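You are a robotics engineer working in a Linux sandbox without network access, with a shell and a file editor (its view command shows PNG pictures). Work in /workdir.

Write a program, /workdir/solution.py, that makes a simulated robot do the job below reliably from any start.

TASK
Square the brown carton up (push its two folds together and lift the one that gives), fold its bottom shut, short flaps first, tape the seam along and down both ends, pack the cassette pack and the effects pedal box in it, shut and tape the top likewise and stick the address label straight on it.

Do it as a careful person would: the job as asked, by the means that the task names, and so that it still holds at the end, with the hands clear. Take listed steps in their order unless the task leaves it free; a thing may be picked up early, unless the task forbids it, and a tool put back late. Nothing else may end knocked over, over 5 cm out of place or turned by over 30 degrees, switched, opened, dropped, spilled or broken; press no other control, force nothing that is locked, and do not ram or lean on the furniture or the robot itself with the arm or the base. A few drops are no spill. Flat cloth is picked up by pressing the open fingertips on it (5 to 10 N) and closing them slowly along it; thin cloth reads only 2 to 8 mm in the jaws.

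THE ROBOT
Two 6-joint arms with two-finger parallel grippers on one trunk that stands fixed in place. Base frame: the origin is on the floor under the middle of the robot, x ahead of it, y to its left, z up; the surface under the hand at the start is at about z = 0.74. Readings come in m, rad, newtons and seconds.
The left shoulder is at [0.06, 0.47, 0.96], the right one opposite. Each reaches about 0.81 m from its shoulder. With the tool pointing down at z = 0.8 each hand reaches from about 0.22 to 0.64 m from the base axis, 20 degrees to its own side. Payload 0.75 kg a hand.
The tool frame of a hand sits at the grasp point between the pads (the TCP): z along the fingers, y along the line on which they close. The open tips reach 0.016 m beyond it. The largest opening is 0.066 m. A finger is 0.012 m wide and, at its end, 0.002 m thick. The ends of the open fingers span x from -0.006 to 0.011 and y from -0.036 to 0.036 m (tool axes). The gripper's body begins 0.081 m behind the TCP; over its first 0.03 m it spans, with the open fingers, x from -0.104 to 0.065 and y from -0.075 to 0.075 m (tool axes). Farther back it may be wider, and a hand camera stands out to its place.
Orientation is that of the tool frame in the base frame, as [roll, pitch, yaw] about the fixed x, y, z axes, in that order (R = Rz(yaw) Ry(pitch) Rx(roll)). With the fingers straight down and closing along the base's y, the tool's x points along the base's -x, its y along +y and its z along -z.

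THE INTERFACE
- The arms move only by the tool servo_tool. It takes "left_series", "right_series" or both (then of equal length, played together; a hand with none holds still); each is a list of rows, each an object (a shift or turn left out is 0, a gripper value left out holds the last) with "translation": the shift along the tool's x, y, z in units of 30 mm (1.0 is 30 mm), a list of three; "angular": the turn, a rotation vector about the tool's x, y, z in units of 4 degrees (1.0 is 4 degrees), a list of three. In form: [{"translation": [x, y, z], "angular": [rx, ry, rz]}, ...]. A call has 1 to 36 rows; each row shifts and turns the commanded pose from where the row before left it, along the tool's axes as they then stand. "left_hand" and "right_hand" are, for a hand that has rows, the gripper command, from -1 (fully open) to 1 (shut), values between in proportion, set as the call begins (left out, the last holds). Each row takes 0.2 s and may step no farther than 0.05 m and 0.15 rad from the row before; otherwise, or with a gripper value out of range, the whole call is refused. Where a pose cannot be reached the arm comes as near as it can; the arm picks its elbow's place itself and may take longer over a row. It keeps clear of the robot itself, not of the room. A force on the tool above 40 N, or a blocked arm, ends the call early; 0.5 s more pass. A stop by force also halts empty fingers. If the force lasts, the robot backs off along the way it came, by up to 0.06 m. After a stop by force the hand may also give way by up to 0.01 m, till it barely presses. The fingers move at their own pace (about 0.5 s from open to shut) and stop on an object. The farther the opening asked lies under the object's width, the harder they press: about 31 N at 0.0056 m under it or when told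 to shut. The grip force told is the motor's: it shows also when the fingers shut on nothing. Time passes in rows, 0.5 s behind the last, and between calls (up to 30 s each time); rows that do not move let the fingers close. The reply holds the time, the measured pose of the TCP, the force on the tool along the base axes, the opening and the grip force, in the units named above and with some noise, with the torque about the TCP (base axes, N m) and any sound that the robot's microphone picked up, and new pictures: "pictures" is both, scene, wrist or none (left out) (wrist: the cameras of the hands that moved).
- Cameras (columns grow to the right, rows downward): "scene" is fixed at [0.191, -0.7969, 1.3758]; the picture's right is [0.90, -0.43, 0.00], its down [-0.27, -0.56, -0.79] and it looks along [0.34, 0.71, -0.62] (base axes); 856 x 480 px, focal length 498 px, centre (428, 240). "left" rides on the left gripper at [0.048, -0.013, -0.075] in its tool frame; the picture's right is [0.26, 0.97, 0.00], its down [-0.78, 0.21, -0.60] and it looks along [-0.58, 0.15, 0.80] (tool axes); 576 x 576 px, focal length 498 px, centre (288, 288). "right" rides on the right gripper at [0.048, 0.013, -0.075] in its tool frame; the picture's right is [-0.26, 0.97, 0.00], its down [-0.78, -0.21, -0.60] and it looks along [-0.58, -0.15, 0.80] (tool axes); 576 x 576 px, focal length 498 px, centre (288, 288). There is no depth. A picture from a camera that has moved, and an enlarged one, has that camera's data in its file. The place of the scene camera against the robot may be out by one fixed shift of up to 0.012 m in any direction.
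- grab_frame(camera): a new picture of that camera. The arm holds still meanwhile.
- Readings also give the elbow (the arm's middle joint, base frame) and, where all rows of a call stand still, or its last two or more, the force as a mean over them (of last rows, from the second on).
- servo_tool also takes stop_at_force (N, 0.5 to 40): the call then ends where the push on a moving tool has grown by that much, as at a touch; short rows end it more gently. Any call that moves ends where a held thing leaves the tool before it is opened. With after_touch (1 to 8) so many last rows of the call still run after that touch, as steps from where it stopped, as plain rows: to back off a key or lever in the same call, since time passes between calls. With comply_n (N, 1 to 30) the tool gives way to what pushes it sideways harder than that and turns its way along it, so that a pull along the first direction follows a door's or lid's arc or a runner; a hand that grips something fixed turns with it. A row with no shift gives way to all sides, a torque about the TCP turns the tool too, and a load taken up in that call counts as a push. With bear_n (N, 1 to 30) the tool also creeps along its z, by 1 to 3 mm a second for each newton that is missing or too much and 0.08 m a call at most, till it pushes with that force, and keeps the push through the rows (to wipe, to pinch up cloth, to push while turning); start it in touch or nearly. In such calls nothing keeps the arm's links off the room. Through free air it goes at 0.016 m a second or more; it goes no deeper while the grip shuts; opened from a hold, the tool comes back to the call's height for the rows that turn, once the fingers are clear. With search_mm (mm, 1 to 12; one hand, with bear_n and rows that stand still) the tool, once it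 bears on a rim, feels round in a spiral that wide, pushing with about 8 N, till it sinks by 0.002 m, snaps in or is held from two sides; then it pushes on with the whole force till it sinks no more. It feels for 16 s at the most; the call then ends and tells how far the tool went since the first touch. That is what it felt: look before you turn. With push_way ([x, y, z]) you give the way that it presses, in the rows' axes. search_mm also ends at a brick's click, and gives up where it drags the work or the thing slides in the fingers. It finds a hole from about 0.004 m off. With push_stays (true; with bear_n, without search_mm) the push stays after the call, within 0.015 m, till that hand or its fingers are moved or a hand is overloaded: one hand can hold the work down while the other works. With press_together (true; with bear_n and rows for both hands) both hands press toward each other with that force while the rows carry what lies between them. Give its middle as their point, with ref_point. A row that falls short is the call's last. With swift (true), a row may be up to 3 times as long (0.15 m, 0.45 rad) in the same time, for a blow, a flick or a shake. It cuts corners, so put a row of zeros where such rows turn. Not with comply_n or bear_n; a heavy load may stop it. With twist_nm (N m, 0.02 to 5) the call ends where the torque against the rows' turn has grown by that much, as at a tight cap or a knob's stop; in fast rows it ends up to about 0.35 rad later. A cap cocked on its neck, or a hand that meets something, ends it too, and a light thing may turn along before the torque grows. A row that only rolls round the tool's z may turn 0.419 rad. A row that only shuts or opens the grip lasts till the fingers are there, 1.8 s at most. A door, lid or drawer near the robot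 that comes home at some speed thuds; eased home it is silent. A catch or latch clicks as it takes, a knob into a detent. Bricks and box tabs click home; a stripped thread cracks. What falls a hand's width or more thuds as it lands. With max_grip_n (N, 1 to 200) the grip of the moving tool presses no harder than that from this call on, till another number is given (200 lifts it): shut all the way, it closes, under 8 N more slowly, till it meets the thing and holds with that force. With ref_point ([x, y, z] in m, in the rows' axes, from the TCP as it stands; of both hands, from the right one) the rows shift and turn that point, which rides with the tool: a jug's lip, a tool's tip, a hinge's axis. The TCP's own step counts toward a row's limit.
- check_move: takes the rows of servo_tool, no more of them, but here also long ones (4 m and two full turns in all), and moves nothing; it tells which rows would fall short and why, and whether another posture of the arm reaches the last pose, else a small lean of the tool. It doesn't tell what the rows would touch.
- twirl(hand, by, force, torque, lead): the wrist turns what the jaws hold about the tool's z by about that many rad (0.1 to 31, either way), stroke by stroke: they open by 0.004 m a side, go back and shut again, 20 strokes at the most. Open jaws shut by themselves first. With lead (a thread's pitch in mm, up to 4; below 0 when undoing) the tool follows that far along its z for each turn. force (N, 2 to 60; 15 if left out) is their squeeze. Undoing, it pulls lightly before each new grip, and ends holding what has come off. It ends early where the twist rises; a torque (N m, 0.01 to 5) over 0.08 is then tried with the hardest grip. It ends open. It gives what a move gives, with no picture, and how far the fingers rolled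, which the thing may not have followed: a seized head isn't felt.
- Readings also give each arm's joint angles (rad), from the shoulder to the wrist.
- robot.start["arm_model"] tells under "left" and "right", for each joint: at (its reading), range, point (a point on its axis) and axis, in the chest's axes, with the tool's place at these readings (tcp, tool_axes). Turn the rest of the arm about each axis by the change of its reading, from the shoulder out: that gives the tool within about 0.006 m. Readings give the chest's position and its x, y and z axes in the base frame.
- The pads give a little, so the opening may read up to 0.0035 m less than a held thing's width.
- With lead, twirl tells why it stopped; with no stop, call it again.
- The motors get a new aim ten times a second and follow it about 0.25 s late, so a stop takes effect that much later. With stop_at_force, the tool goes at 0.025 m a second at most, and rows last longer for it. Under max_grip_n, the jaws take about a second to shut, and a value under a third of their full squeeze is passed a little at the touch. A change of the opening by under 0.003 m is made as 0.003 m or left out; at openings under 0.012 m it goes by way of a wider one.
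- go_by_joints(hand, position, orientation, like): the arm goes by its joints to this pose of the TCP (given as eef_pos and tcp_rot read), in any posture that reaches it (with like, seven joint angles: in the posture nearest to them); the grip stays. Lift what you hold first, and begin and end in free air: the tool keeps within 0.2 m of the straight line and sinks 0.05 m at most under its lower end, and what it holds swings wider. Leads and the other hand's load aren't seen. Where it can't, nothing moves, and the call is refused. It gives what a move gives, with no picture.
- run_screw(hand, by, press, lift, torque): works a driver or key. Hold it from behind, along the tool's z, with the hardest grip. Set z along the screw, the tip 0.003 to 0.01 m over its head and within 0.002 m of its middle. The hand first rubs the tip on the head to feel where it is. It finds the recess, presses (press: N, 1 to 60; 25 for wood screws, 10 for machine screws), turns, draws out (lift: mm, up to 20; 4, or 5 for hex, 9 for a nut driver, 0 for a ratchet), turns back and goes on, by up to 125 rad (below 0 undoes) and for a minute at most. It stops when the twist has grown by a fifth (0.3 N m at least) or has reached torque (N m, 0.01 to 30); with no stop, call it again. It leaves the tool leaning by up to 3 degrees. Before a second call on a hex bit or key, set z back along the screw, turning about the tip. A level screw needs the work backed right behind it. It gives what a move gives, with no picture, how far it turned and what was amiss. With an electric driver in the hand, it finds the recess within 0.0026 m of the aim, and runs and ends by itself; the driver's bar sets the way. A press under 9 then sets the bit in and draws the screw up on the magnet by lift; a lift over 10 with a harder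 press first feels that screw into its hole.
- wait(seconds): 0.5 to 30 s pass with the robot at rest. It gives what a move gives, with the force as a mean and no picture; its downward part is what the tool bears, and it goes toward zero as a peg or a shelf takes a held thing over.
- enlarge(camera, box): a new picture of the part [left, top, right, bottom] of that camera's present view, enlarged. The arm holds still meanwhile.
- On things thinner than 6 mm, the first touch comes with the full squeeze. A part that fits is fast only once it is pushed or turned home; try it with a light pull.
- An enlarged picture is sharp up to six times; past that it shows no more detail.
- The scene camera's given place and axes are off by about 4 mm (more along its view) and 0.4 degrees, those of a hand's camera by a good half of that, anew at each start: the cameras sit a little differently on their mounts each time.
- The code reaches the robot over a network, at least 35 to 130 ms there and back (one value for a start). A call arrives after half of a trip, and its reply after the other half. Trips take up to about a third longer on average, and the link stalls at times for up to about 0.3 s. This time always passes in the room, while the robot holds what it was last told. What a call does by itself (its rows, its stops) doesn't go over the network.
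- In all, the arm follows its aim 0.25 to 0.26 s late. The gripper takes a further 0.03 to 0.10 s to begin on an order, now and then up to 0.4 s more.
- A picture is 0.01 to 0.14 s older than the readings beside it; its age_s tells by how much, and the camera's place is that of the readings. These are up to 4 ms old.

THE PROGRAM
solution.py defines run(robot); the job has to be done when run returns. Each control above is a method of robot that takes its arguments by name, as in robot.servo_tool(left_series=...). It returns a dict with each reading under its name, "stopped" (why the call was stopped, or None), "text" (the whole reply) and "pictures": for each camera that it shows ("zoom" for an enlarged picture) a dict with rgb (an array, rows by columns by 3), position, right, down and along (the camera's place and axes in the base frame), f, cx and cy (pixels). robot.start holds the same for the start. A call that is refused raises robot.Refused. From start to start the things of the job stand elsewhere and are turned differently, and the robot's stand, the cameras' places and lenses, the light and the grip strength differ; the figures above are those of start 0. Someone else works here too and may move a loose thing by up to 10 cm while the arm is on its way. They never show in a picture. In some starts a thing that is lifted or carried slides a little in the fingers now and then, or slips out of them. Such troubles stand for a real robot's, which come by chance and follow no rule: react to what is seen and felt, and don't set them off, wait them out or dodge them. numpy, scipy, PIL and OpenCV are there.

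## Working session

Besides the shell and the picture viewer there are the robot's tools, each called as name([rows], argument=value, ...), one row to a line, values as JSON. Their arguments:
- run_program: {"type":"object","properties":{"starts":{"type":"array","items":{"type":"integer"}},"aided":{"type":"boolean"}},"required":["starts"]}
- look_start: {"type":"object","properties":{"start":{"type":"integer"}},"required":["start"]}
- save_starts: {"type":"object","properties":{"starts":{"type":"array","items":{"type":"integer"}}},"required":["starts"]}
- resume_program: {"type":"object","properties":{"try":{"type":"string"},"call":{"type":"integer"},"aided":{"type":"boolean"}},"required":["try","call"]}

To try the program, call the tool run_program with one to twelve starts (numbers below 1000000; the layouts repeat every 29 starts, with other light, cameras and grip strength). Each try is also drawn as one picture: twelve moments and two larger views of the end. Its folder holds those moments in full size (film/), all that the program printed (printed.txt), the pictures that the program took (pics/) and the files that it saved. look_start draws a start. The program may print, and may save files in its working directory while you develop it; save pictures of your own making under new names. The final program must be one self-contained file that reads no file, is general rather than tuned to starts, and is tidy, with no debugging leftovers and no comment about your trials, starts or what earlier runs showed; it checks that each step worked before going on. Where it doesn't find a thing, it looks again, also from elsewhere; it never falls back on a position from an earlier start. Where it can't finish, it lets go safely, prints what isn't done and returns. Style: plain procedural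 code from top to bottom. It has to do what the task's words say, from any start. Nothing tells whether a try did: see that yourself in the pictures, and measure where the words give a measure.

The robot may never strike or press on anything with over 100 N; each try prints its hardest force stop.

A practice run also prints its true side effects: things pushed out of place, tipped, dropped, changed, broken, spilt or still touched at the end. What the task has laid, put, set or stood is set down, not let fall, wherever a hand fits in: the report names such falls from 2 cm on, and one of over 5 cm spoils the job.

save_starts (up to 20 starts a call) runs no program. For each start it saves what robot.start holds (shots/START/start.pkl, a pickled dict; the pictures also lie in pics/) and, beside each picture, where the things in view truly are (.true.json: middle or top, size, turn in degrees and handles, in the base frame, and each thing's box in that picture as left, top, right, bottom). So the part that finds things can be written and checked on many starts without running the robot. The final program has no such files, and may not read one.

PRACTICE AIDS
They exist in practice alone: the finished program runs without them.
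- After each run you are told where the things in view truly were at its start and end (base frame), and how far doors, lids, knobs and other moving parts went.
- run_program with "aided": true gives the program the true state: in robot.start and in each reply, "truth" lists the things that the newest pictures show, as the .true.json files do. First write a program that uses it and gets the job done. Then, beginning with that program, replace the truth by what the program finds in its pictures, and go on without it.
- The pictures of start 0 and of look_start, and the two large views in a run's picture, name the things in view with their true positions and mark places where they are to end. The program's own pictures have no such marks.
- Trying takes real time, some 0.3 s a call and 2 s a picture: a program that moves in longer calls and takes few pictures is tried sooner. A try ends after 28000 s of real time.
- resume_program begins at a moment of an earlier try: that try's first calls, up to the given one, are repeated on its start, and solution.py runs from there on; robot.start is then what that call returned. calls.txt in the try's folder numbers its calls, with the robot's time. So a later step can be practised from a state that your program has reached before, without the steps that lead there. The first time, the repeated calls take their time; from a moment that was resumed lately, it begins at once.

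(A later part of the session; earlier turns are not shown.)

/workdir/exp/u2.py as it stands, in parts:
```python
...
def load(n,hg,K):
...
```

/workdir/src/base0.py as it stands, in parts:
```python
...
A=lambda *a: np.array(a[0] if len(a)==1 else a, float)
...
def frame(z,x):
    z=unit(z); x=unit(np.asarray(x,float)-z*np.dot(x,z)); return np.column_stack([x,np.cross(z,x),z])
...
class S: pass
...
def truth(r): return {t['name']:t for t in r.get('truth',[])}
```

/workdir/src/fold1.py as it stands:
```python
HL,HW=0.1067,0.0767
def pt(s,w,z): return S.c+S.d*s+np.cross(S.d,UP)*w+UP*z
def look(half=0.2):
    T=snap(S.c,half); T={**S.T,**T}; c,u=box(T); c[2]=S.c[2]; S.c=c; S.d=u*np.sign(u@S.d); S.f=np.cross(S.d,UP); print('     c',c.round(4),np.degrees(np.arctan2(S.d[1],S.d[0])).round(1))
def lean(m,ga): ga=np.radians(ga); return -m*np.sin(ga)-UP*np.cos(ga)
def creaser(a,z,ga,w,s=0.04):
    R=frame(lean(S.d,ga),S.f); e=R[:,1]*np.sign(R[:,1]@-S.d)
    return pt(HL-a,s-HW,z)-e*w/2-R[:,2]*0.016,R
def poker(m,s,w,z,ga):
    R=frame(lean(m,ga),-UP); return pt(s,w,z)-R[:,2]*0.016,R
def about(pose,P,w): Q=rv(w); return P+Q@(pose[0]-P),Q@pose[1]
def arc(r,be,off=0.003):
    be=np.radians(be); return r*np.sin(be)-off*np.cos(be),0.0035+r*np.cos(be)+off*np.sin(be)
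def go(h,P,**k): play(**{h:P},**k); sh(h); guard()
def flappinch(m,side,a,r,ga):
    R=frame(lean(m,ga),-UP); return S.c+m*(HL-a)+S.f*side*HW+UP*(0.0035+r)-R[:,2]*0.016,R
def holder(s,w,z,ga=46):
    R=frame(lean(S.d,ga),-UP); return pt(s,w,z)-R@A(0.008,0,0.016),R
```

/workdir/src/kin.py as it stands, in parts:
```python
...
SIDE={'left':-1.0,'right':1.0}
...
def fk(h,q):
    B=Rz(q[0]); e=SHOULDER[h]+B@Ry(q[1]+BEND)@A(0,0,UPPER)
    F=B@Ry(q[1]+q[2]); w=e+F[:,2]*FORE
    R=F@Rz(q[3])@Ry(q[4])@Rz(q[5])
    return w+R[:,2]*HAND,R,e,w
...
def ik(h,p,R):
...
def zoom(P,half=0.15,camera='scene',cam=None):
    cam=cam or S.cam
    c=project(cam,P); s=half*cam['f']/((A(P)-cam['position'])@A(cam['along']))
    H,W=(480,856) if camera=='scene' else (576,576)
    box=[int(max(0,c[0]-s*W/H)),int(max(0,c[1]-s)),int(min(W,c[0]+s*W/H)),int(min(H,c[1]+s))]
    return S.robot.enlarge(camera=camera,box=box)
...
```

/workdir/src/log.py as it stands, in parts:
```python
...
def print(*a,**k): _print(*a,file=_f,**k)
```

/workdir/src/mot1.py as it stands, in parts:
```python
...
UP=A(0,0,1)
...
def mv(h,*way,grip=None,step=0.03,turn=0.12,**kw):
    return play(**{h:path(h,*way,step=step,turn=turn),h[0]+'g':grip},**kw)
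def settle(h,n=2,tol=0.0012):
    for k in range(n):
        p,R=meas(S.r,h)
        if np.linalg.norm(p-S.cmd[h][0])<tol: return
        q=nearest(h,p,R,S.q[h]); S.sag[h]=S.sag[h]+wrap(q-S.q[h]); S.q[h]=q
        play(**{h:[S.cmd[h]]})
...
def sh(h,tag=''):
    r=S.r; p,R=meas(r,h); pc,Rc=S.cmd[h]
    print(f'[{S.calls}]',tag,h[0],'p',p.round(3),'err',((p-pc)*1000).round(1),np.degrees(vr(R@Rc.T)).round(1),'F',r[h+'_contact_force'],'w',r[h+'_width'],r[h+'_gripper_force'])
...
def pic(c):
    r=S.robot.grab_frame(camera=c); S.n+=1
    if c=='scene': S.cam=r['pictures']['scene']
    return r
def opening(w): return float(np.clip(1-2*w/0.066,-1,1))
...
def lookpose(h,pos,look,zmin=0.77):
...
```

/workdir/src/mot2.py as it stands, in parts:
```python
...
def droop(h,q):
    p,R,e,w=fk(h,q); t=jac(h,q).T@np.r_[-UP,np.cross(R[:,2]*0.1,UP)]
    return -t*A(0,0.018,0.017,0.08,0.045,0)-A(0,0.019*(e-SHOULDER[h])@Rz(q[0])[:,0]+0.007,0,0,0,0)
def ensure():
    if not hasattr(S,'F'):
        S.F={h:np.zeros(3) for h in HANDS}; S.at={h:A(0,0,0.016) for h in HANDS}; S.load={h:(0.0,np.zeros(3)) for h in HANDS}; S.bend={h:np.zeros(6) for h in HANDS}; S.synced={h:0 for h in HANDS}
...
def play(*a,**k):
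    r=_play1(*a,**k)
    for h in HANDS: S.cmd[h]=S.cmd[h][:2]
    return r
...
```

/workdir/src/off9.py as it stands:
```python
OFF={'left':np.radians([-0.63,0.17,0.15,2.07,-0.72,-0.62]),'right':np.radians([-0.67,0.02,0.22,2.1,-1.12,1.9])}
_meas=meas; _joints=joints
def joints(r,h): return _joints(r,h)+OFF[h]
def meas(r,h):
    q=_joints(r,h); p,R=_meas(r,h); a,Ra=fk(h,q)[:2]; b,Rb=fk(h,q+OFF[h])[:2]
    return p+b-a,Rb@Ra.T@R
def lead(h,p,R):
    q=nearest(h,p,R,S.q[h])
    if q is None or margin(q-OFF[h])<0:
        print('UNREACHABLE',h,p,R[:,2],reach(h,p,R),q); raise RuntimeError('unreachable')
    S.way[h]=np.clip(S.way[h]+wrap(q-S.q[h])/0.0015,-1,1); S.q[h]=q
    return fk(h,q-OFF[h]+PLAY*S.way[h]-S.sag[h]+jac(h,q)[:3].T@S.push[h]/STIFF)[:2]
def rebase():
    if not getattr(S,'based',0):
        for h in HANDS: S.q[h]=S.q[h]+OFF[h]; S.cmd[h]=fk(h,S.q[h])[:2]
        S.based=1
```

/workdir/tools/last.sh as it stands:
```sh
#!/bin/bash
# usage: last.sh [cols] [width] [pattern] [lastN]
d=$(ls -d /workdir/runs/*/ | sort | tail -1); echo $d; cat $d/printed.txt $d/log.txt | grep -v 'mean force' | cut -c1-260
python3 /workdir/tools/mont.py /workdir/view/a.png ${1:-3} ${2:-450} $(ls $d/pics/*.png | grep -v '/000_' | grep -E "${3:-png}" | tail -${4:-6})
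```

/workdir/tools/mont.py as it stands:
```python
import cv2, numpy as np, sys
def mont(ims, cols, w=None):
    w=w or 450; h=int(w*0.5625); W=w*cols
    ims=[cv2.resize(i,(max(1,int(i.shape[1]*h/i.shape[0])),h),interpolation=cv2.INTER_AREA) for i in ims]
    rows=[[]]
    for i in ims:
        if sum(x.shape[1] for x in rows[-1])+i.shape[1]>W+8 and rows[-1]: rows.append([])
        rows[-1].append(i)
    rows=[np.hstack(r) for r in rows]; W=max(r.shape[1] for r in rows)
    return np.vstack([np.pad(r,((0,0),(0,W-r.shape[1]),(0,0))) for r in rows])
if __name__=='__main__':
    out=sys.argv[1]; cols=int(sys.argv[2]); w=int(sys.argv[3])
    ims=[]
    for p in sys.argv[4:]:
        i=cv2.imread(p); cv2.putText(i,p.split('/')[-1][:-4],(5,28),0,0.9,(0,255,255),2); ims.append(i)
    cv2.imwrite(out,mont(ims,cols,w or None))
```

resume_program(try="086_start9", call=496, aided=true)

```text
start 9: the program ran to its end; ended at 962 s after 15 calls; force stops 1, the hardest at 40 N; side effects: none; picture: runs/087_start9/film.png
truly, at the start (base frame, m): brown carton middle [0.49, -0.055, 0.742], turned -90.0 degrees; cassette pack middle [0.548, 0.108, 0.775], turned 164.0 degrees; brown carton inside top [0.445, -0.055, 0.818], turned -90.0 degrees; effects pedal box middle [0.387, 0.18, 0.764], turned -94.0 degrees; address label middle [0.62, 0.24, 0.815], turned -90.0 degrees; brown carton back bottom flap middle [0.401, -0.205, 0.751], turned to 0.0 degrees (shut 90.0, open 0.0); brown carton front bottom flap middle [0.401, -0.055, 0.742], turned to 0.0 degrees (shut 90.0, open 0.0); brown carton back wall middle [0.49, -0.205, 0.751], turned to 178.0 degrees (shut 90.0, open 0.0); brown carton left bottom flap middle [0.405, -0.025, 0.748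], turned to 0.0 degrees (shut 90.0, open 0.0); brown carton left wall middle [0.49, -0.025, 0.748], turned to 2.0 degrees (shut 90.0, open 0.0); brown carton back top flap middle [0.579, -0.205, 0.751], turned to 0.0 degrees (shut 90.0, open 0.0); brown carton front top flap middle [0.579, -0.055, 0.742], turned to 0.0 degrees (shut 90.0, open 0.0); brown carton left top flap middle [0.575, -0.025, 0.748], turned to 0.0 degrees (shut 90.0, open 0.0); label feeder middle [0.646, 0.24, 0.777], turned -90.0 degrees; red tape gun middle [0.529, -0.486, 0.769], turned 10.0 degrees
truly, at the end (base frame, m): brown carton middle [0.386, -0.188, 0.792], turned 128.0 degrees; address label middle [0.62, 0.24, 0.815], turned -90.0 degrees; label feeder middle [0.646, 0.24, 0.777], turned -90.0 degrees; brown carton left top flap middle [0.488, -0.194, 0.839], turned to 90.0 degrees (shut 90.0, open 0.0); brown carton left wall middle [0.512, -0.224, 0.792], turned to 89.2 degrees (shut 90.0, open 0.0); brown carton front top flap middle [0.416, -0.165, 0.843], turned to 90.3 degrees (shut 90.0, open 0.0); brown carton back top flap middle [0.476, -0.115, 0.843], turned to 90.3 degrees (shut 90.0, open 0.0); red tape gun middle [0.53, -0.487, 0.769], turned 13.0 degrees; brown carton back wall middle [0.506, -0.092, 0.792], turned to 90.8 degrees (shut 90.0, open 0.0); brown carton back bottom flap middle [0.476, -0.115, 0.742], turned to 90.0 degrees (shut 90.0, open 0.0); brown carton right top flap middle [0.403, -0.085, 0.832], turned to 100.5 degrees (shut 90.0, open 0.0); brown carton right wall middle [0.38, -0.056, 0.792], turned to 89.2 degrees (shut 90.0, open 0.0); carton leaflet middle [0.884, -0.13, 0.873], turned -90.0 degrees
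truly, parts that move: brown carton back bottom flap turns from 90 (shut) to 0 (open) degrees: 0 at the start, 0 to 90 on the way, 90 at the end; brown carton front bottom flap turns from 90 (shut) to 0 (open) degrees: 0 at the start, 0 to 0 on the way, 0 at the end; brown carton back wall turns from 90 (shut) to 0 (open) degrees: 178 at the start, 90.8 to 178 on the way, 90.8 at the end; brown carton left bottom flap turns from 90 (shut) to 0 (open) degrees: 0 at the start, 0 to 0 on the way, 0 at the end; brown carton left wall turns from 90 (shut) to 0 (open) degrees: 2 at the start, 2 to 89.2 on the way, 89.2 at the end; brown carton back top flap turns from 90 (shut) to 0 (open) degrees: 0 at the start, 0 to 90.4 on the way, 90.3 at the end; brown carton front top flap turns from 90 (shut) to 0 (open) degrees: 0 at the start, 0 to 90.4 on the way, 90.3 at the end; brown carton left top flap turns from 90 (shut) to 0 (open) degrees: 0 at the start, 0 to 90.2 on the way, 90 at the end
```

```bash
cd /workdir; tools/last.sh 3 520 png 7
```

```text
/workdir/runs/087_start9/
[-24.  21.  97. 114. -63. -74.] [-24.  22.  97. 115. -63. -75.]
[{'name': 'address label', 'centre': [0.62, 0.24, 0.815], 'size': [0.076, 0.114, 0.0], 'yaw': -90.0, 'tilt': 0, 'foot_top_z': [0.814, 0.816]}, {'name': 'label feeder', 'centre': [0.646, 0.24, 0.777], 'size': [0.12, 0.118, 0.075], 'yaw': -90.0, 'tilt': 0, 'foot
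```

View /workdir/view/a.png

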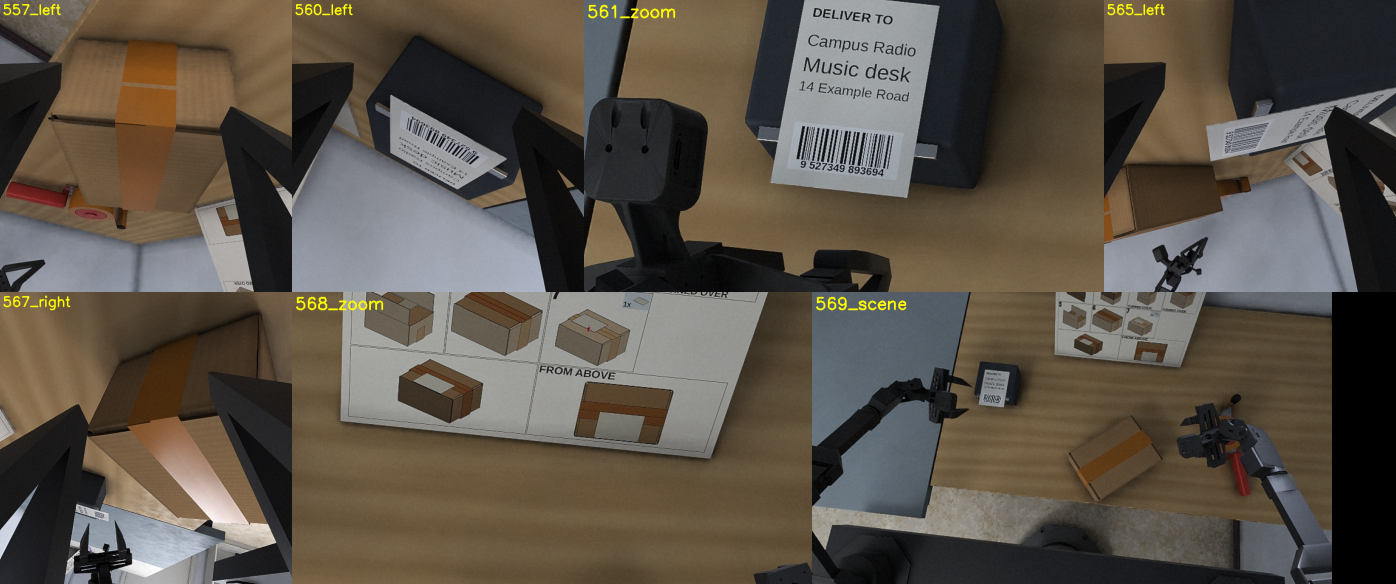

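View /workdir/runs/087_start9/pics/568_zoom.png

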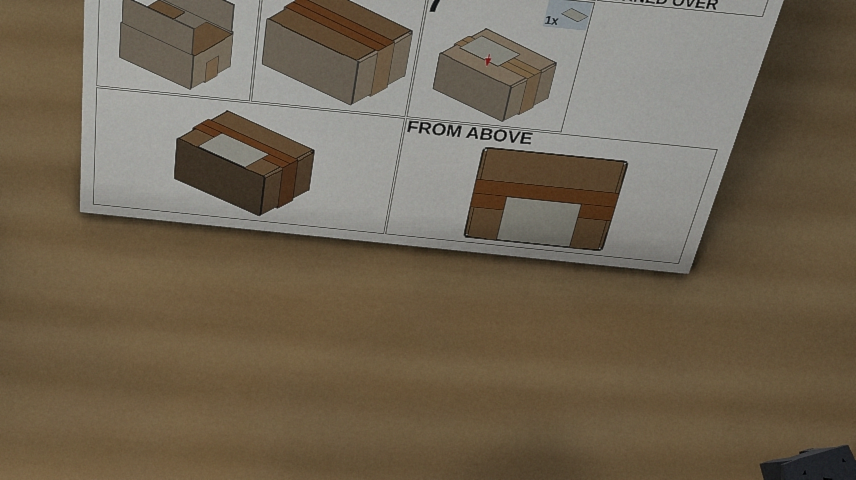

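View /workdir/runs/087_start9/film.png

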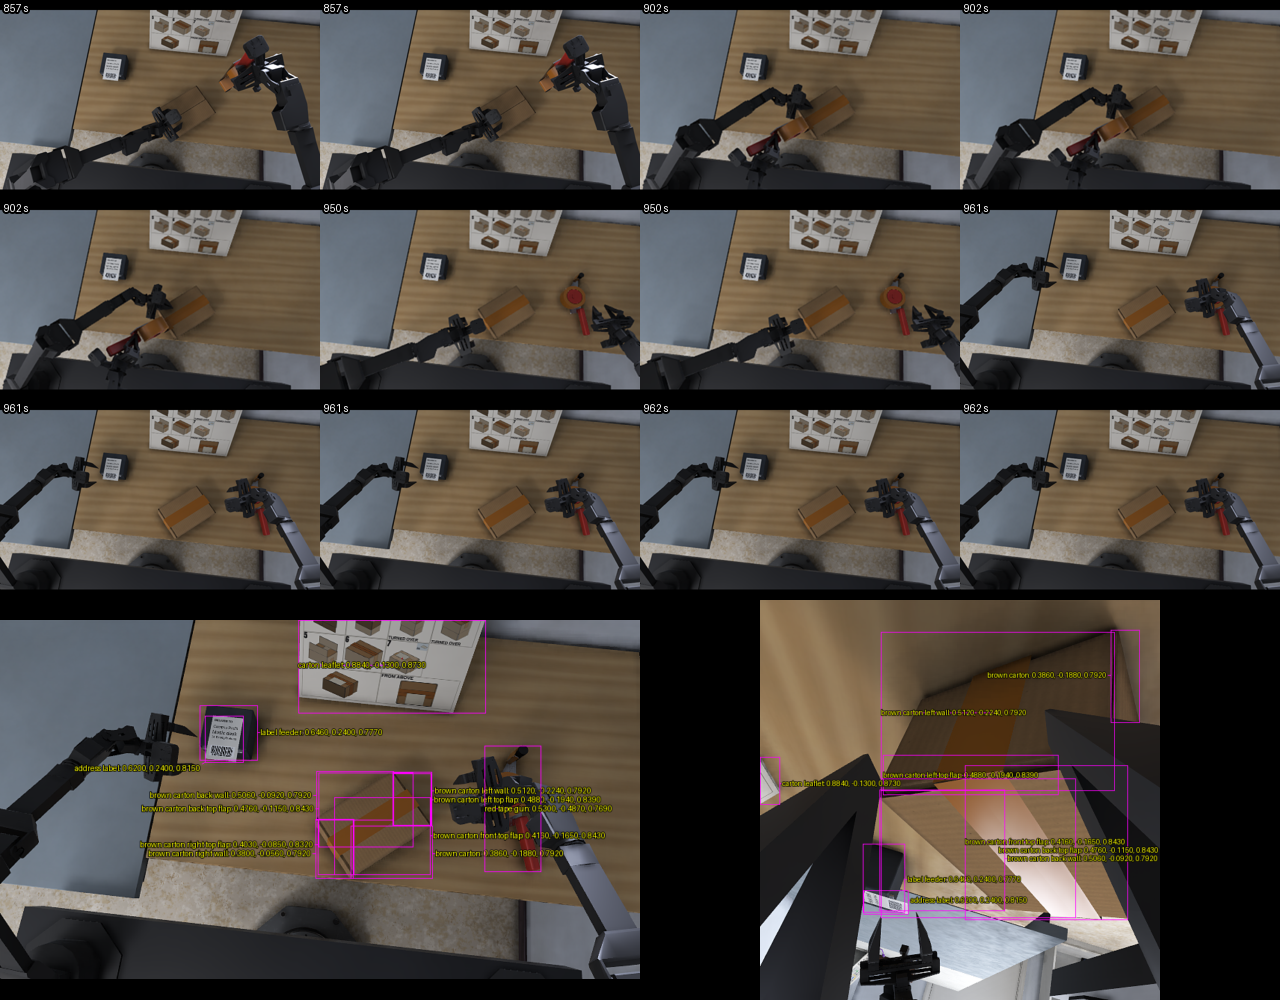

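```bash
cd /workdir; python3 - <<'E'
import json,glob,pickle
import numpy as np
for s in range(29):
    T={}
    for f in glob.glob(f'shots/{s}/pics/*.true.json'):
        t=json.load(open(f))
        for x in (t if isinstance(t,list) else t.get('things',t)): T[x['name']]=x
    def g(n):
        x=T.get(n); return '%5.3f %6.3f %4d'%(x['centre'][0],x['centre'][1],x['yaw']) if x else ' '*17
    st=pickle.load(open(f'shots/{s}/start.pkl','rb')); c=st['pictures']['scene']
    print('%2d'%s,'|'.join(g(n) for n in ['brown carton','address label','label feeder','cassette pack','effects pedal box','red tape gun','carton leaflet']),np.round(c['position'],2),np.round(c['along'],2),round(c['f']))
E
cat tools/coll.py
```

```text
 0 0.459 -0.203  -56|0.612  0.030 -129|0.632  0.013 -129|0.473  0.024   75|0.350  0.133 -138|                 |                  [ 0.19 -0.8   1.38] [ 0.34  0.71 -0.62] 498
 1 0.415 -0.232  -16|0.543  0.196 -116|0.566  0.185 -116|0.419 -0.006  141|0.598 -0.044  -58|0.531 -0.491   15|                  [ 0.03 -0.06  2.04] [ 0.34 -0.01 -0.94] 659
 2 0.490 -0.055  -90|0.620  0.240  -90|0.646  0.240  -90|0.506  0.219 -127|0.401  0.102   19|                 |                  [0.36 0.03 1.77] [ 0.15 -0.01 -0.99] 504
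 3 0.486 -0.189 -100|0.643  0.169 -111|                 |0.479  0.197  116|0.513  0.035  -55|                 |0.756 -0.179 -105 [0.21 0.35 1.91] [ 0.21 -0.31 -0.92] 648
 4                  |0.633  0.138  -89|0.659  0.139  -89|0.430  0.088 -136|0.428  0.238 -176|0.528 -0.497   36|                  [ 0.1  -0.13  1.74] [ 0.38  0.04 -0.93] 567
 5 0.464 -0.137  -59|0.646  0.123 -124|                 |0.423  0.248 -107|0.457  0.085   73|0.546 -0.461   34|                  [0.28 0.09 1.77] [ 0.24 -0.22 -0.95] 508
 6 0.440 -0.155  -90|0.570  0.140  -90|0.596  0.140  -90|0.440  0.187 -109|0.302  0.141   91|                 |                  [ 0.29 -0.25  1.78] [ 0.18  0.18 -0.97] 537
 7 0.509 -0.198 -104|0.652  0.161 -115|0.676  0.150 -115|0.522  0.116   99|0.412  0.169   93|                 |                  [0.36 0.13 1.74] [ 0.14 -0.25 -0.96] 553
 8 0.371 -0.123  -81|0.631  0.093  -85|                 |0.369  0.166   -6|0.447  0.066  152|0.493 -0.558   -7|                  [ 0.22 -0.05  1.82] [ 0.22 -0.05 -0.97] 474
 9 0.490 -0.055  -90|0.620  0.240  -90|0.646  0.240  -90|0.548  0.108  164|0.387  0.180  -94|0.529 -0.486   10|                  [ 0.26 -0.04  1.75] [ 0.24  0.03 -0.97] 546
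10 0.513 -0.158 -105|0.511  0.137  -55|0.532  0.152  -55|0.523  0.018    8|0.352  0.065  -62|                 |                  [0.28 0.06 1.72] [ 0.24 -0.2  -0.95] 482
11 0.488 -0.128  -95|0.620  0.240  -90|0.646  0.240  -90|0.454  0.301 -125|0.369  0.112 -106|                 |                  [ 0.37 -0.15  1.78] [ 0.12  0.16 -0.98] 467
12 0.419 -0.112  -75|0.615  0.141 -105|0.640  0.134 -105|0.459  0.176   92|0.334  0.178 -115|                 |                  [ 0.27 -0.36  1.71] [ 0.22  0.31 -0.92] 472
13 0.345 -0.143  -95|0.470  0.140  -90|0.496  0.140  -90|0.518  0.017   -8|0.327  0.180  -27|                 |0.734 -0.230  -90 [ 0.12 -0.15  1.77] [ 0.23  0.04 -0.97] 564
14 0.477 -0.092  -75|0.573  0.306  -98|0.599  0.302  -98|0.501  0.118   12|0.395  0.270 -113|                 |                  [ 0.27 -0.26  1.72] [ 0.29  0.24 -0.93] 492
15 0.484 -0.125 -107|0.580  0.199  -76|0.605  0.205  -76|0.422  0.132   36|0.573  0.079   13|                 |                  [0.41 0.17 1.72] [ 0.08 -0.25 -0.97] 503
16 0.531 -0.170 -121|0.509  0.039  -99|0.535  0.035  -99|0.603  0.186 -106|0.376  0.123   49|                 |                  [ 0.29 -0.21  1.73] [ 0.21  0.15 -0.97] 539
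17 0.488 -0.139  -76|0.456  0.247  -87|0.482  0.248  -87|0.453  0.076   74|0.350  0.118   87|                 |                  [ 0.2  -0.18  1.72] [ 0.24  0.18 -0.96] 564
18 0.398 -0.156  -87|0.642  0.114  -76|0.668  0.120  -76|0.405  0.070  -31|0.547  0.268   49|0.559 -0.506    1|                  [0.08 0.06 1.77] [ 0.4  -0.12 -0.91] 559
19                  |0.633  0.146 -117|                 |0.486  0.146   89|0.383  0.105   34|                 |                  [0.37 0.17 1.69] [ 0.18 -0.32 -0.93] 543
20 0.410 -0.121  -75|0.561  0.030  -85|0.586  0.032  -85|0.416  0.067   -4|0.382  0.193   47|0.430 -0.551    8|0.736 -0.296  -82 [-0.12  0.42  1.46] [ 0.51 -0.58 -0.63] 652
21 0.475 -0.126  -76|0.567  0.071  -70|0.591  0.081  -70|0.307  0.244   98|0.383  0.105 -123|                 |                  [0.24 0.52 1.58] [ 0.18 -0.57 -0.8 ] 553
22 0.477 -0.153  -80|0.518  0.068  -76|0.544  0.074  -76|0.455  0.227 -105|0.401  0.070  -64|                 |                  [ 0.17 -0.43  2.04] [ 0.21  0.27 -0.94] 659
23                  |0.601  0.157  -87|0.627  0.158  -87|0.390  0.178  175|0.270  0.206 -101|                 |                  [-0.03 -0.17  2.06] [ 0.34  0.09 -0.94] 659
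24 0.444 -0.120 -110|0.520  0.140  -90|0.546  0.140  -90|0.402  0.090 -102|0.295  0.147  -82|                 |                  [ 0.25 -0.11  1.76] [ 0.18  0.02 -0.98] 590
25 0.575 -0.219 -120|0.584  0.134  -95|0.610  0.131  -95|0.599 -0.038   -5|0.486  0.102  112|                 |                  [0.38 0.14 1.71] [ 0.19 -0.3  -0.94] 655
26 0.471 -0.112  -90|0.635  0.229  -64|                 |0.429  0.070  122|0.403  0.220  -88|                 |                  [0.23 0.05 1.77] [ 0.27 -0.06 -0.96] 557
27 0.474 -0.115 -100|0.573  0.218 -105|0.598  0.211 -105|0.506  0.063   27|0.347  0.105   43|0.475 -0.539    9|0.760 -0.114 -106 [0.31 0.13 1.72] [ 0.17 -0.14 -0.98] 551
28                  |0.528  0.163  -96|0.554  0.160  -96|0.552 -0.005    3|0.357  0.142   -9|                 |                  [0.06 0.03 1.76] [ 0.36 -0.09 -0.93] 532
import numpy as np
def bx(lo,hi): lo,hi=np.array(lo,float),np.array(hi,float); return ((lo+hi)/2,np.eye(3),(hi-lo)/2)
def hand(h,w):
    s=1 if h=='right' else -1
    P={'body':bx([-.025,-.075,-.11],[.025,.075,-.078]),'motor':bx([-.03,-.035,-.2],[.03,.035,-.11]),
       'cam':bx([.038,.013*s-.012,-.09],[.065,.013*s+.012,-.065]),'dummy':bx([-.104,-.021,-.135],[-.055,.021,-.09]),'mount':bx([-.06,-.015,-.14],[-.025,.015,-.12])}
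    for k,sg in (('f+',1),('f-',-1)):
        for i in range(8):
            t=(i+.6)/8; z1=.016-.094*i/8; z0=z1-.094/8; tt=min(1,t*.094/.081); th=.002+.024*tt; hw=.006+.024*tt
            ys=sorted([sg*w/2,sg*(w/2+th)]); P[f'{k}{i}']=bx([-hw+.002*(1-tt),ys[0],z0],[hw+.002*(1-tt),ys[1],z1])
    return P
def place(P,p,R): return {k:(p+R@c,R@Q,e) for k,(c,Q,e) in P.items()}
def arm(h,q,w,fk):
    p,R,e,wr=fk(h,q); P=place(hand(h,w),p,R)
    z=(wr-e)/np.linalg.norm(wr-e); x=np.cross(z,[0.1,0.2,1]); x/=np.linalg.norm(x)
    P['fore']=((e+wr)/2+z*0.01,np.column_stack([x,np.cross(z,x),z]),np.array([.033,.033,.16])); return P
def pts(b):
    c,Q,e=b; g=[np.linspace(-x,x,max(2,int(2*x/.008)+2)) for x in e]
    G=np.stack(np.meshgrid(*g),-1).reshape(-1,3); G=G[(np.abs(G)>e-1e-9).any(1)]; return c+G@Q.T
def sd(X,b):
    c,Q,e=b; q=np.abs((X-c)@Q)-e; return (np.linalg.norm(np.maximum(q,0),axis=1)+np.minimum(q.max(1),0)).min()
def dist(P1,P2,lim):
    out={}
    for k1,a in P1.items():
        X=None
        for k2,b in P2.items():
            if sd(a[0][None],b)-np.linalg.norm(a[2])>lim: continue
            if X is None: X=pts(a)
            v=sd(X,b)
            if v<lim: out[(k1,k2)]=v
    return out
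def carton(c,d,ang,HL=.1067,HW=.0767):
    U=np.array([0,0,1.]); f=np.cross(d,U); P={}; H=c[2]-.74
    for k,m,D,L,dz in (('A',d,HL,HW-.004,0),('B',-d,HL,HW-.004,0),('far',f,HW,HL,.0035),('near',-f,HW,HL,.0035)):
        t=np.cross(U,m); P['w'+k]=(c+m*D+U*(dz-H)/2,np.column_stack([t,m,U]),np.array([L,.002,(H+dz)/2]))
        if ang.get(k) is not None:
            a=np.radians(ang[k]); r=U*np.cos(a)-m*np.sin(a); P[k]=(c+m*D+U*dz+r*.0375,np.column_stack([t,np.cross(r,t),r]),np.array([L,.002,.0375]))
    return P
def gun(ro,Rg):
    o=ro-Rg@np.array([.1415,-.051,0])
    return place({'roll':bx([-.006,-.033,-.024],[.079,.053,.029]),'roll2':bx([-.016,-.012,-.024],[.089,.032,.029]),'roll3':bx([.015,-.043,-.024],[.058,.063,.029]),'plate':bx([-.03,-.035,-.029],[.12,.02,-.026]),'handle':bx([-.153,-.029,-.02],[-.023,-.005,.012])},o,Rg)
```

```bash
cd /workdir; cat > src/gbj.py <<'E'
def gbj(h,p,R,flip=0,q=None):
    ensure(); q=ik(h,p,R)[flip] if q is None else q; qq=q-OFF[h]; pp,RR=fk(h,qq+droop(h,q))[:2]; s=SIDE[h]; j=qq*A(s,1,1,s,1,s)
    S.r=S.robot.go_by_joints(hand=h,position=[float(x) for x in pp],orientation=[float(x) for x in Rot.from_matrix(RR).as_euler('xyz')],like=[j[0],j[1],0,*map(float,j[2:])])
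    S.sent[h]=(pp,RR); S.sag[h]*=0; S.synced[h]=1; S.cmd[h]=(p,R); S.q[h]=q; S.way[h]*=0
def lab(P,half=0.12):
    T=truth(zoom(P,half)); t=T.get('address label'); print('   label',t and (t['centre'],t['yaw'],t['tilt'],t['foot_top_z'],t['size']))
def lpinch(P,a,pitch,sg=1):
    R=frame(lean(-a,90-pitch),np.cross(UP,a)*sg); return P-R[:,2]*0.016,R
E
cat > exp/b2.py <<'E'
def run(robot):
    a=A(1,0,0); C=A(0.62,0.24,0.815); P=C-a*0.044
    for sg in (1,-1): print([np.degrees(q).round() for q in ik('left',*lpinch(P,a,15,sg))],[np.degrees(q).round() for q in ik('left',*lpinch(pt(0.044,-0.037,0.01),-S.d,30,sg))])
    mv('left',S.cmd['left'][0],grip=opening(0.03))
    gbj('left',*lpinch(P-a*0.05+UP*0.06,a,15)); mv('left',lpinch(P-a*0.03,a,15),step=0.01); settle('left'); sh('left'); pic('left')
    L=lookpose('right',A(0.55,-0.02,0.93),P,0.87); gbj('right',*L); pic('right')
    mv('left',lpinch(P,a,15),step=0.005); sh('left'); mv('left',S.cmd['left'][0],grip=1); sh('left'); pic('right'); lab(C)
    for k in ((0.01,0.003),(0.03,0.01),(0.06,0.02),(0.11,0.04)):
        mv('left',lpinch(P-a*k[0]+UP*k[1],a,15),step=0.005); sh('left'); pic('right'); lab(C)
E
./mk.sh -r 086_start9 496 src/off9.py src/mot2.py src/fold0.py src/fold1.py src/gun0.py src/tape0.py src/gbj.py exp/b2.py
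```

```text
DRY FAIL []
  File "<string>", line 409, in run
  File "<string>", line 385, in run
TypeError: Value after * must be an iterable, not NoneType
```

```bash
cd /workdir; sed -i 's/A(0.55,-0.02,0.93),P,0.87/A(0.5,-0.04,0.96),P,0.87/' exp/b2.py
./mk.sh -r 086_start9 496 src/off9.py src/mot2.py src/fold0.py src/fold1.py src/gun0.py src/tape0.py src/gbj.py exp/b2.py
```

```text
dry ok
```

resume_program(try="086_start9", call=496, aided=true)

```text
start 9: the program ran to its end; ended at 967 s after 22 calls; force stops 0; side effects: post label is still touched; picture: runs/088_start9/film.png
truly, at the start (base frame, m): brown carton middle [0.49, -0.055, 0.742], turned -90.0 degrees; cassette pack middle [0.548, 0.108, 0.775], turned 164.0 degrees; brown carton inside top [0.445, -0.055, 0.818], turned -90.0 degrees; effects pedal box middle [0.387, 0.18, 0.764], turned -94.0 degrees; address label middle [0.62, 0.24, 0.815], turned -90.0 degrees; brown carton back bottom flap middle [0.401, -0.205, 0.751], turned to 0.0 degrees (shut 90.0, open 0.0); brown carton front bottom flap middle [0.401, -0.055, 0.742], turned to 0.0 degrees (shut 90.0, open 0.0); brown carton back wall middle [0.49, -0.205, 0.751], turned to 178.0 degrees (shut 90.0, open 0.0); brown carton left bottom flap middle [0.405, -0.025, 0.748], turned to 0.0 degrees (shut 90.0, open 0.0); brown carton left wall middle [0.49, -0.025, 0.748], turned to 2.0 degrees (shut 90.0, open 0.0); brown carton back top flap middle [0.579, -0.205, 0.751], turned to 0.0 degrees (shut 90.0, open 0.0); brown carton front top flap middle [0.579, -0.055, 0.742], turned to 0.0 degrees (shut 90.0, open 0.0); brown carton left top flap middle [0.575, -0.025, 0.748], turned to 0.0 degrees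 (shut 90.0, open 0.0); label feeder middle [0.646, 0.24, 0.777], turned -90.0 degrees; red tape gun middle [0.529, -0.486, 0.769], turned 10.0 degrees
truly, at the end (base frame, m): brown carton middle [0.386, -0.188, 0.792], turned 128.0 degrees; address label middle [0.504, 0.241, 0.833], turned -90.0 degrees; brown carton back top flap middle [0.476, -0.115, 0.843], turned to 90.3 degrees (shut 90.0, open 0.0); brown carton back wall middle [0.506, -0.092, 0.792], turned to 90.8 degrees (shut 90.0, open 0.0); brown carton right top flap middle [0.403, -0.085, 0.832], turned to 100.5 degrees (shut 90.0, open 0.0); brown carton right wall middle [0.38, -0.056, 0.792], turned to 89.2 degrees (shut 90.0, open 0.0); label feeder middle [0.646, 0.24, 0.777], turned -90.0 degrees; brown carton front top flap middle [0.416, -0.165, 0.843], turned to 90.3 degrees (shut 90.0, open 0.0); brown carton left top flap middle [0.488, -0.194, 0.839], turned to 90.0 degrees (shut 90.0, open 0.0); brown carton left wall middle [0.512, -0.224, 0.792], turned to 89.2 degrees (shut 90.0, open 0.0); carton leaflet middle [0.884, -0.13, 0.873], turned -90.0 degrees
truly, parts that move: brown carton back bottom flap turns from 90 (shut) to 0 (open) degrees: 0 at the start, 0 to 0 on the way, 0 at the end; brown carton front bottom flap turns from 90 (shut) to 0 (open) degrees: 0 at the start, 0 to 0 on the way, 0 at the end; brown carton back wall turns from 90 (shut) to 0 (open) degrees: 178 at the start, 90.8 to 178 on the way, 90.8 at the end; brown carton left bottom flap turns from 90 (shut) to 0 (open) degrees: 0 at the start, 0 to 0 on the way, 0 at the end; brown carton left wall turns from 90 (shut) to 0 (open) degrees: 2 at the start, 2 to 89.2 on the way, 89.2 at the end; brown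 carton back top flap turns from 90 (shut) to 0 (open) degrees: 0 at the start, 0 to 90.3 on the way, 90.3 at the end; brown carton front top flap turns from 90 (shut) to 0 (open) degrees: 0 at the start, 0 to 90.3 on the way, 90.3 at the end; brown carton left top flap turns from 90 (shut) to 0 (open) degrees: 0 at the start, 0 to 90 on the way, 90 at the end
```

```bash
cd /workdir; tools/last.sh 4 400 png 12
```

```text
/workdir/runs/088_start9/
[array([-37.,  43., 110., 135.,  54., -71.]), array([-37.,  43., 110., -45., -54., 109.])] [array([-65.,  45.,  80., 113.,  12., -29.]), array([-65.,  45.,  80., -67., -12., 151.])]
[array([-37.,  43., 110., 135.,  54., 109.]), array([-37.,  43., 110., -45., -54., -71.])] [array([-65.,  45.,  80., 113.,  12., 151.]), array([-65.,  45.,  80., -67., -12., -29.])]
[499]  l p [0.531 0.24  0.82 ] err [0.3 0.4 0.9] [-0.   0.2  0.1] F [-4.1, 2.8, 3.1] w 0.0299 0.0
[503]  l p [0.56 0.24 0.82] err [-0.5 -0.4  0.8] [ 0.4 -0.1 -0.1] F [-5.0, 3.0, 3.1] w 0.0299 0.0
[504]  l p [0.562 0.24  0.821] err [ 1.  -0.1  1.9] [ 0.3 -0.4  0.1] F [-14.6, 6.0, 12.6] w 0.0005 32.7
   label ([0.62, 0.24, 0.818], -90.0, 0, [0.815, 0.822], [0.076, 0.114, 0.0])
[507]  l p [0.552 0.241 0.824] err [1.5 0.5 1.6] [ 0.1 -0.3  0.3] F [5.3, -2.8, -2.6] w 0.0 33.0
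   label ([0.61, 0.241, 0.823], -90.0, 14, [0.815, 0.831], [0.076, 0.114, 0.0])
[510]  l p [0.53  0.24  0.826] err [-0.4 -0.2 -3.4] [0.4 0.3 0. ] F [3.7, -2.5, -4.4] w 0.0 33.0
   label ([0.589, 0.24, 0.821], -90.0, 2, [0.815, 0.827], [0.076, 0.114, 0.0])
[513]  l p [0.5   0.241 0.836] err [-1.   0.7 -3.5] [ 0.4  0.2 -0. ] F [3.4, -2.8, -4.2] w 0.0 33.1
   label ([0.558, 0.241, 0.826], -90.0, 11, [0.815, 0.836], [0.076, 0.114, 0.0])
[516]  l p [0.451 0.241 0.858] err [ 0.4  0.7 -1. ] [ 0.  -0.2 -0. ] F [2.8, -2.4, -4.6] w 0.0 33.2
   label ([0.504, 0.241, 0.833], -90.0, 30, [0.808, 0.859], [0.076, 0.114, 0.0])
```

View /workdir/view/a.png

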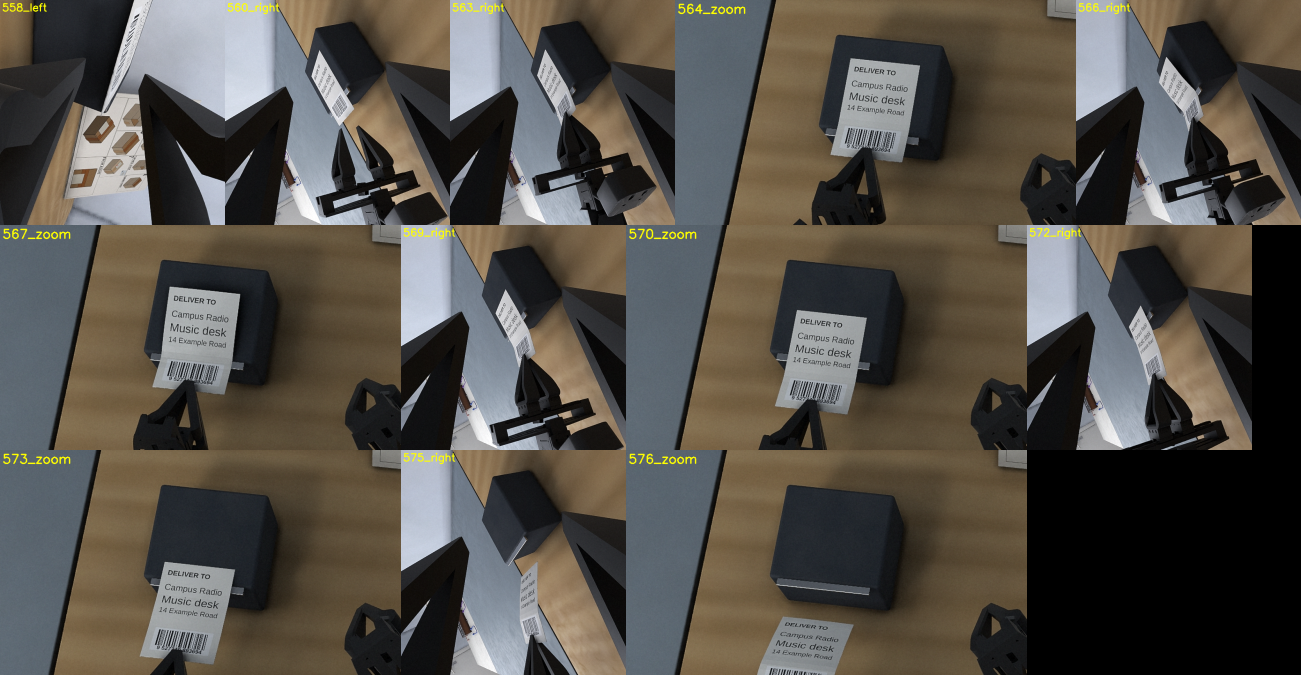

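```bash
cd /workdir; cat > exp/b3.py <<'E'
def run(robot):
    W=-0.037; Z=0.005
    f=lambda s,z,p=25:lpinch(pt(s,W,Z+z),-S.d,p)
    L=lookpose('right',pt(-0.1,-0.1,0.14),pt(0,W,0.02),0.88); gbj('right',*L)
    mv('left',S.cmd['left'][0]+UP*0.1); mv('left',f(0.03,0.11),turn=0.08); settle('left'); print(np.degrees(S.q['left']).round()); pic('right'); lab(S.c)
    for k in ((0.027,0.07),(0.027,0.055),(0.035,0.035),(0.041,0.02),(0.043,0.01)):
        mv('left',f(*k),step=0.005); sh('left'); pic('right'); lab(S.c)
E
./mk.sh -r 088_start9 518 src/off9.py src/mot2.py src/fold0.py src/fold1.py src/gun0.py src/tape0.py src/gbj.py exp/b3.py; tail -2 runs/088_start9/calls.txt
```

```text
dry ok
[-64.  37.  76.  78.  11.   7.]
517 966.9 s grab_frame
518 967.0 s enlarge
```

resume_program(try="088_start9", call=518, aided=true)

```text
start 9: the program ran to its end; ended at 984 s after 22 calls; force stops 0; side effects: post label is still touched; picture: runs/089_start9/film.png
truly, at the start (base frame, m): brown carton middle [0.49, -0.055, 0.742], turned -90.0 degrees; cassette pack middle [0.548, 0.108, 0.775], turned 164.0 degrees; brown carton inside top [0.445, -0.055, 0.818], turned -90.0 degrees; effects pedal box middle [0.387, 0.18, 0.764], turned -94.0 degrees; address label middle [0.62, 0.24, 0.815], turned -90.0 degrees; brown carton back bottom flap middle [0.401, -0.205, 0.751], turned to 0.0 degrees (shut 90.0, open 0.0); brown carton front bottom flap middle [0.401, -0.055, 0.742], turned to 0.0 degrees (shut 90.0, open 0.0); brown carton back wall middle [0.49, -0.205, 0.751], turned to 178.0 degrees (shut 90.0, open 0.0); brown carton left bottom flap middle [0.405, -0.025, 0.748], turned to 0.0 degrees (shut 90.0, open 0.0); brown carton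 left wall middle [0.49, -0.025, 0.748], turned to 2.0 degrees (shut 90.0, open 0.0); brown carton back top flap middle [0.579, -0.205, 0.751], turned to 0.0 degrees (shut 90.0, open 0.0); brown carton front top flap middle [0.579, -0.055, 0.742], turned to 0.0 degrees (shut 90.0, open 0.0); brown carton left top flap middle [0.575, -0.025, 0.748], turned to 0.0 degrees (shut 90.0, open 0.0); label feeder middle [0.646, 0.24, 0.777], turned -90.0 degrees; red tape gun middle [0.529, -0.486, 0.769], turned 10.0 degrees
truly, at the end (base frame, m): brown carton middle [0.385, -0.187, 0.792], turned 128.0 degrees; address label middle [0.419, -0.165, 0.854], turned -142.0 degrees; brown carton right top flap middle [0.403, -0.084, 0.832], turned to 100.5 degrees (shut 90.0, open 0.0); brown carton front top flap middle [0.415, -0.164, 0.843], turned to 90.3 degrees (shut 90.0, open 0.0); brown carton back top flap middle [0.475, -0.115, 0.843], turned to 90.3 degrees (shut 90.0, open 0.0); brown carton right wall middle [0.38, -0.055, 0.792], turned to 89.2 degrees (shut 90.0, open 0.0); brown carton left top flap middle [0.487, -0.194, 0.839], turned to 90.0 degrees (shut 90.0, open 0.0); brown carton front bottom flap middle [0.415, -0.164, 0.742], turned to 90.0 degrees (shut 90.0, open 0.0); brown carton back wall middle [0.505, -0.091, 0.792], turned to 90.8 degrees (shut 90.0, open 0.0); brown carton left wall middle [0.511, -0.223, 0.792], turned to 89.2 degrees (shut 90.0, open 0.0); red tape gun middle [0.53, -0.487, 0.769], turned 13.0 degrees
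truly, parts that move: brown carton back bottom flap turns from 90 (shut) to 0 (open) degrees: 0 at the start, 0 to 0 on the way, 0 at the end; brown carton front bottom flap turns from 90 (shut) to 0 (open) degrees: 0 at the start, 0 to 90 on the way, 90 at the end; brown carton back wall turns from 90 (shut) to 0 (open) degrees: 178 at the start, 90.8 to 178 on the way, 90.8 at the end; brown carton left bottom flap turns from 90 (shut) to 0 (open) degrees: 0 at the start, 0 to 0 on the way, 0 at the end; brown carton left wall turns from 90 (shut) to 0 (open) degrees: 2 at the start, 2 to 89.2 on the way, 89.2 at the end; brown carton back top flap turns from 90 (shut) to 0 (open) degrees: 0 at the start, 0 to 90.3 on the way, 90.3 at the end; brown carton front top flap turns from 90 (shut) to 0 (open) degrees: 0 at the start, 0 to 90.3 on the way, 90.3 at the end; brown carton left top flap turns from 90 (shut) to 0 (open) degrees: 0 at the start, 0 to 90 on the way, 90 at the end
```

```bash
cd /workdir; tools/last.sh 4 400 png 12
```

```text
/workdir/runs/089_start9/
[-64.  37.  76.  78.  11.   7.]
   label ([0.421, -0.167, 0.924], -142.0, 39, [0.891, 0.958], [0.076, 0.114, 0.0])
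[526]  l p [ 0.392 -0.13   0.922] err [0.3 0.3 1.1] [-0.1  0.2 -0.1] F [0.0, -0.6, 0.7] w 0.0 32.9
   label ([0.422, -0.169, 0.887], -143.0, 39, [0.854, 0.92], [0.076, 0.114, 0.0])
[529]  l p [ 0.393 -0.129  0.908] err [1.8 1.  1.3] [-0.3  0.2  0.5] F [0.5, -1.5, 1.8] w 0.0 33.2
   label ([0.425, -0.17, 0.875], -142.0, 35, [0.844, 0.906], [0.076, 0.114, 0.0])
[532]  l p [ 0.387 -0.124  0.888] err [0.6 0.  2.1] [-0.2 -0.   0.3] F [1.5, -1.5, 1.4] w 0.0 33.0
   label ([0.422, -0.169, 0.865], -142.0, 22, [0.844, 0.886], [0.076, 0.114, 0.0])
[535]  l p [ 0.384 -0.12   0.874] err [ 1.3 -0.7  3. ] [-0.3 -0.   0.4] F [1.4, -1.0, 1.4] w 0.0 32.6
   label ([0.42, -0.166, 0.858], -142.0, 13, [0.844, 0.872], [0.076, 0.114, 0.0])
[538]  l p [ 0.383 -0.118  0.865] err [ 1.2 -0.5  3.9] [-0.3 -0.2  0.4] F [2.9, -3.1, 1.4] w 0.0 33.2
   label ([0.42, -0.165, 0.854], -142.0, 1, [0.844, 0.863], [0.076, 0.114, 0.0])
```

View /workdir/view/a.png

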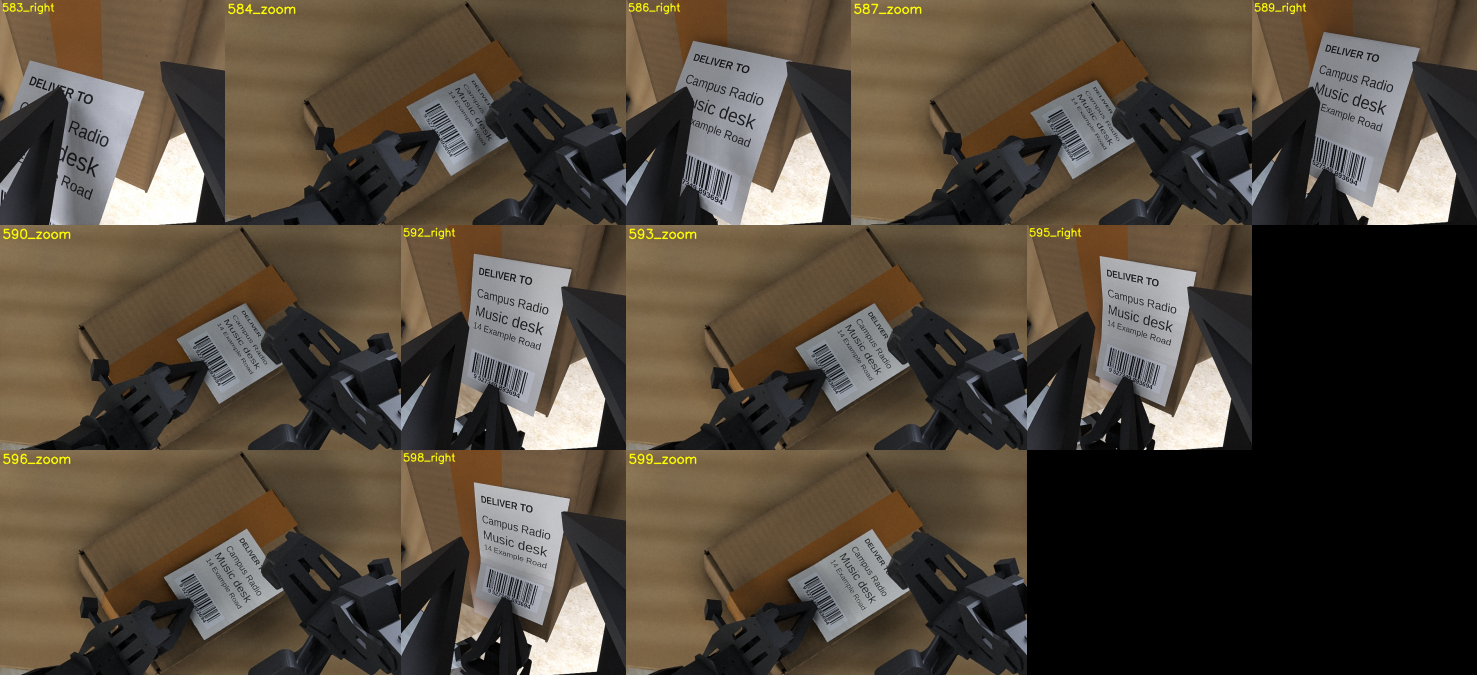

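```bash
cd /workdir; cat > exp/b4.py <<'E'
def rub(s,w,z,F=0,la=8):
    R=frame(lean(-S.d,la),-S.d); return pt(s,w,0.005+z)-R[:,2]*0.016,R,-UP*F
def run(robot):
    W=-0.037; Z=0.005
    f=lambda s,z,p=25:lpinch(pt(s,W,Z+z),-S.d,p)
    mv('right',S.cmd['right'][0],grip=opening(0.04))
    gbj('right',*rub(-0.05,W,0.06)[:2]); mv('right',rub(-0.045,W,0.015)[:2],step=0.01); settle('right')
    play(right=[rub(-0.045,W,z,F) for z,F in ((0.01,0),(0.005,0),(0,0),(0,3),(0,6),(0,8))]); sh('right'); lab(S.c)
    play(right=[rub(s,W,0,8) for s in np.linspace(-0.045,-0.02,6)]); sh('right'); lab(S.c); pic('right')
    mv('left',f(0.043,0.016),grip=opening(0.012)); sh('left'); lab(S.c); pic('right')
    for s in (0.05,0.06,0.075,0.11):
        mv('left',f(s,0.018),step=0.004); sh('left'); lab(S.c)
    pic('right'); mv('left',f(0.17,0.08),step=0.01); lab(S.c)
    play(right=[rub(s,W,0,8) for s in np.linspace(-0.02,0.055,15)]); sh('right'); lab(S.c)
    play(right=[rub(0.055,W,z,F) for z,F in ((0,4),(0,0),(0.01,0),(0.03,0),(0.06,0))]); mv('right',S.cmd['right'][0]+A(0,-0.15,0.05)); lab(S.c)
    L=lookpose('left',pt(0.2,-0.08,0.06),pt(0,W,0.0),0.86); gbj('left',*L); mv('left',S.cmd['left'][0],grip=-1); pic('left')
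E
./mk.sh -r 089_start9 540 src/off9.py src/mot2.py src/fold0.py src/fold1.py src/gun0.py src/tape0.py src/gbj.py exp/b4.py; tail -2 runs/089_start9/calls.txt
```

```text
DRY FAIL []
  File "<string>", line 416, in run
  File "<string>", line 395, in run
TypeError: Value after * must be an iterable, not NoneType
539 984.3 s grab_frame
540 984.4 s enlarge
```

```bash
cd /workdir; sed -i 's/pt(0.2,-0.08,0.06),pt(0,W,0.0),0.86/pt(0.17,-0.04,0.12),pt(0,W,0.0),0.86/' exp/b4.py
./mk.sh -r 089_start9 540 src/off9.py src/mot2.py src/fold0.py src/fold1.py src/gun0.py src/tape0.py src/gbj.py exp/b4.py
```

```text
dry ok
```

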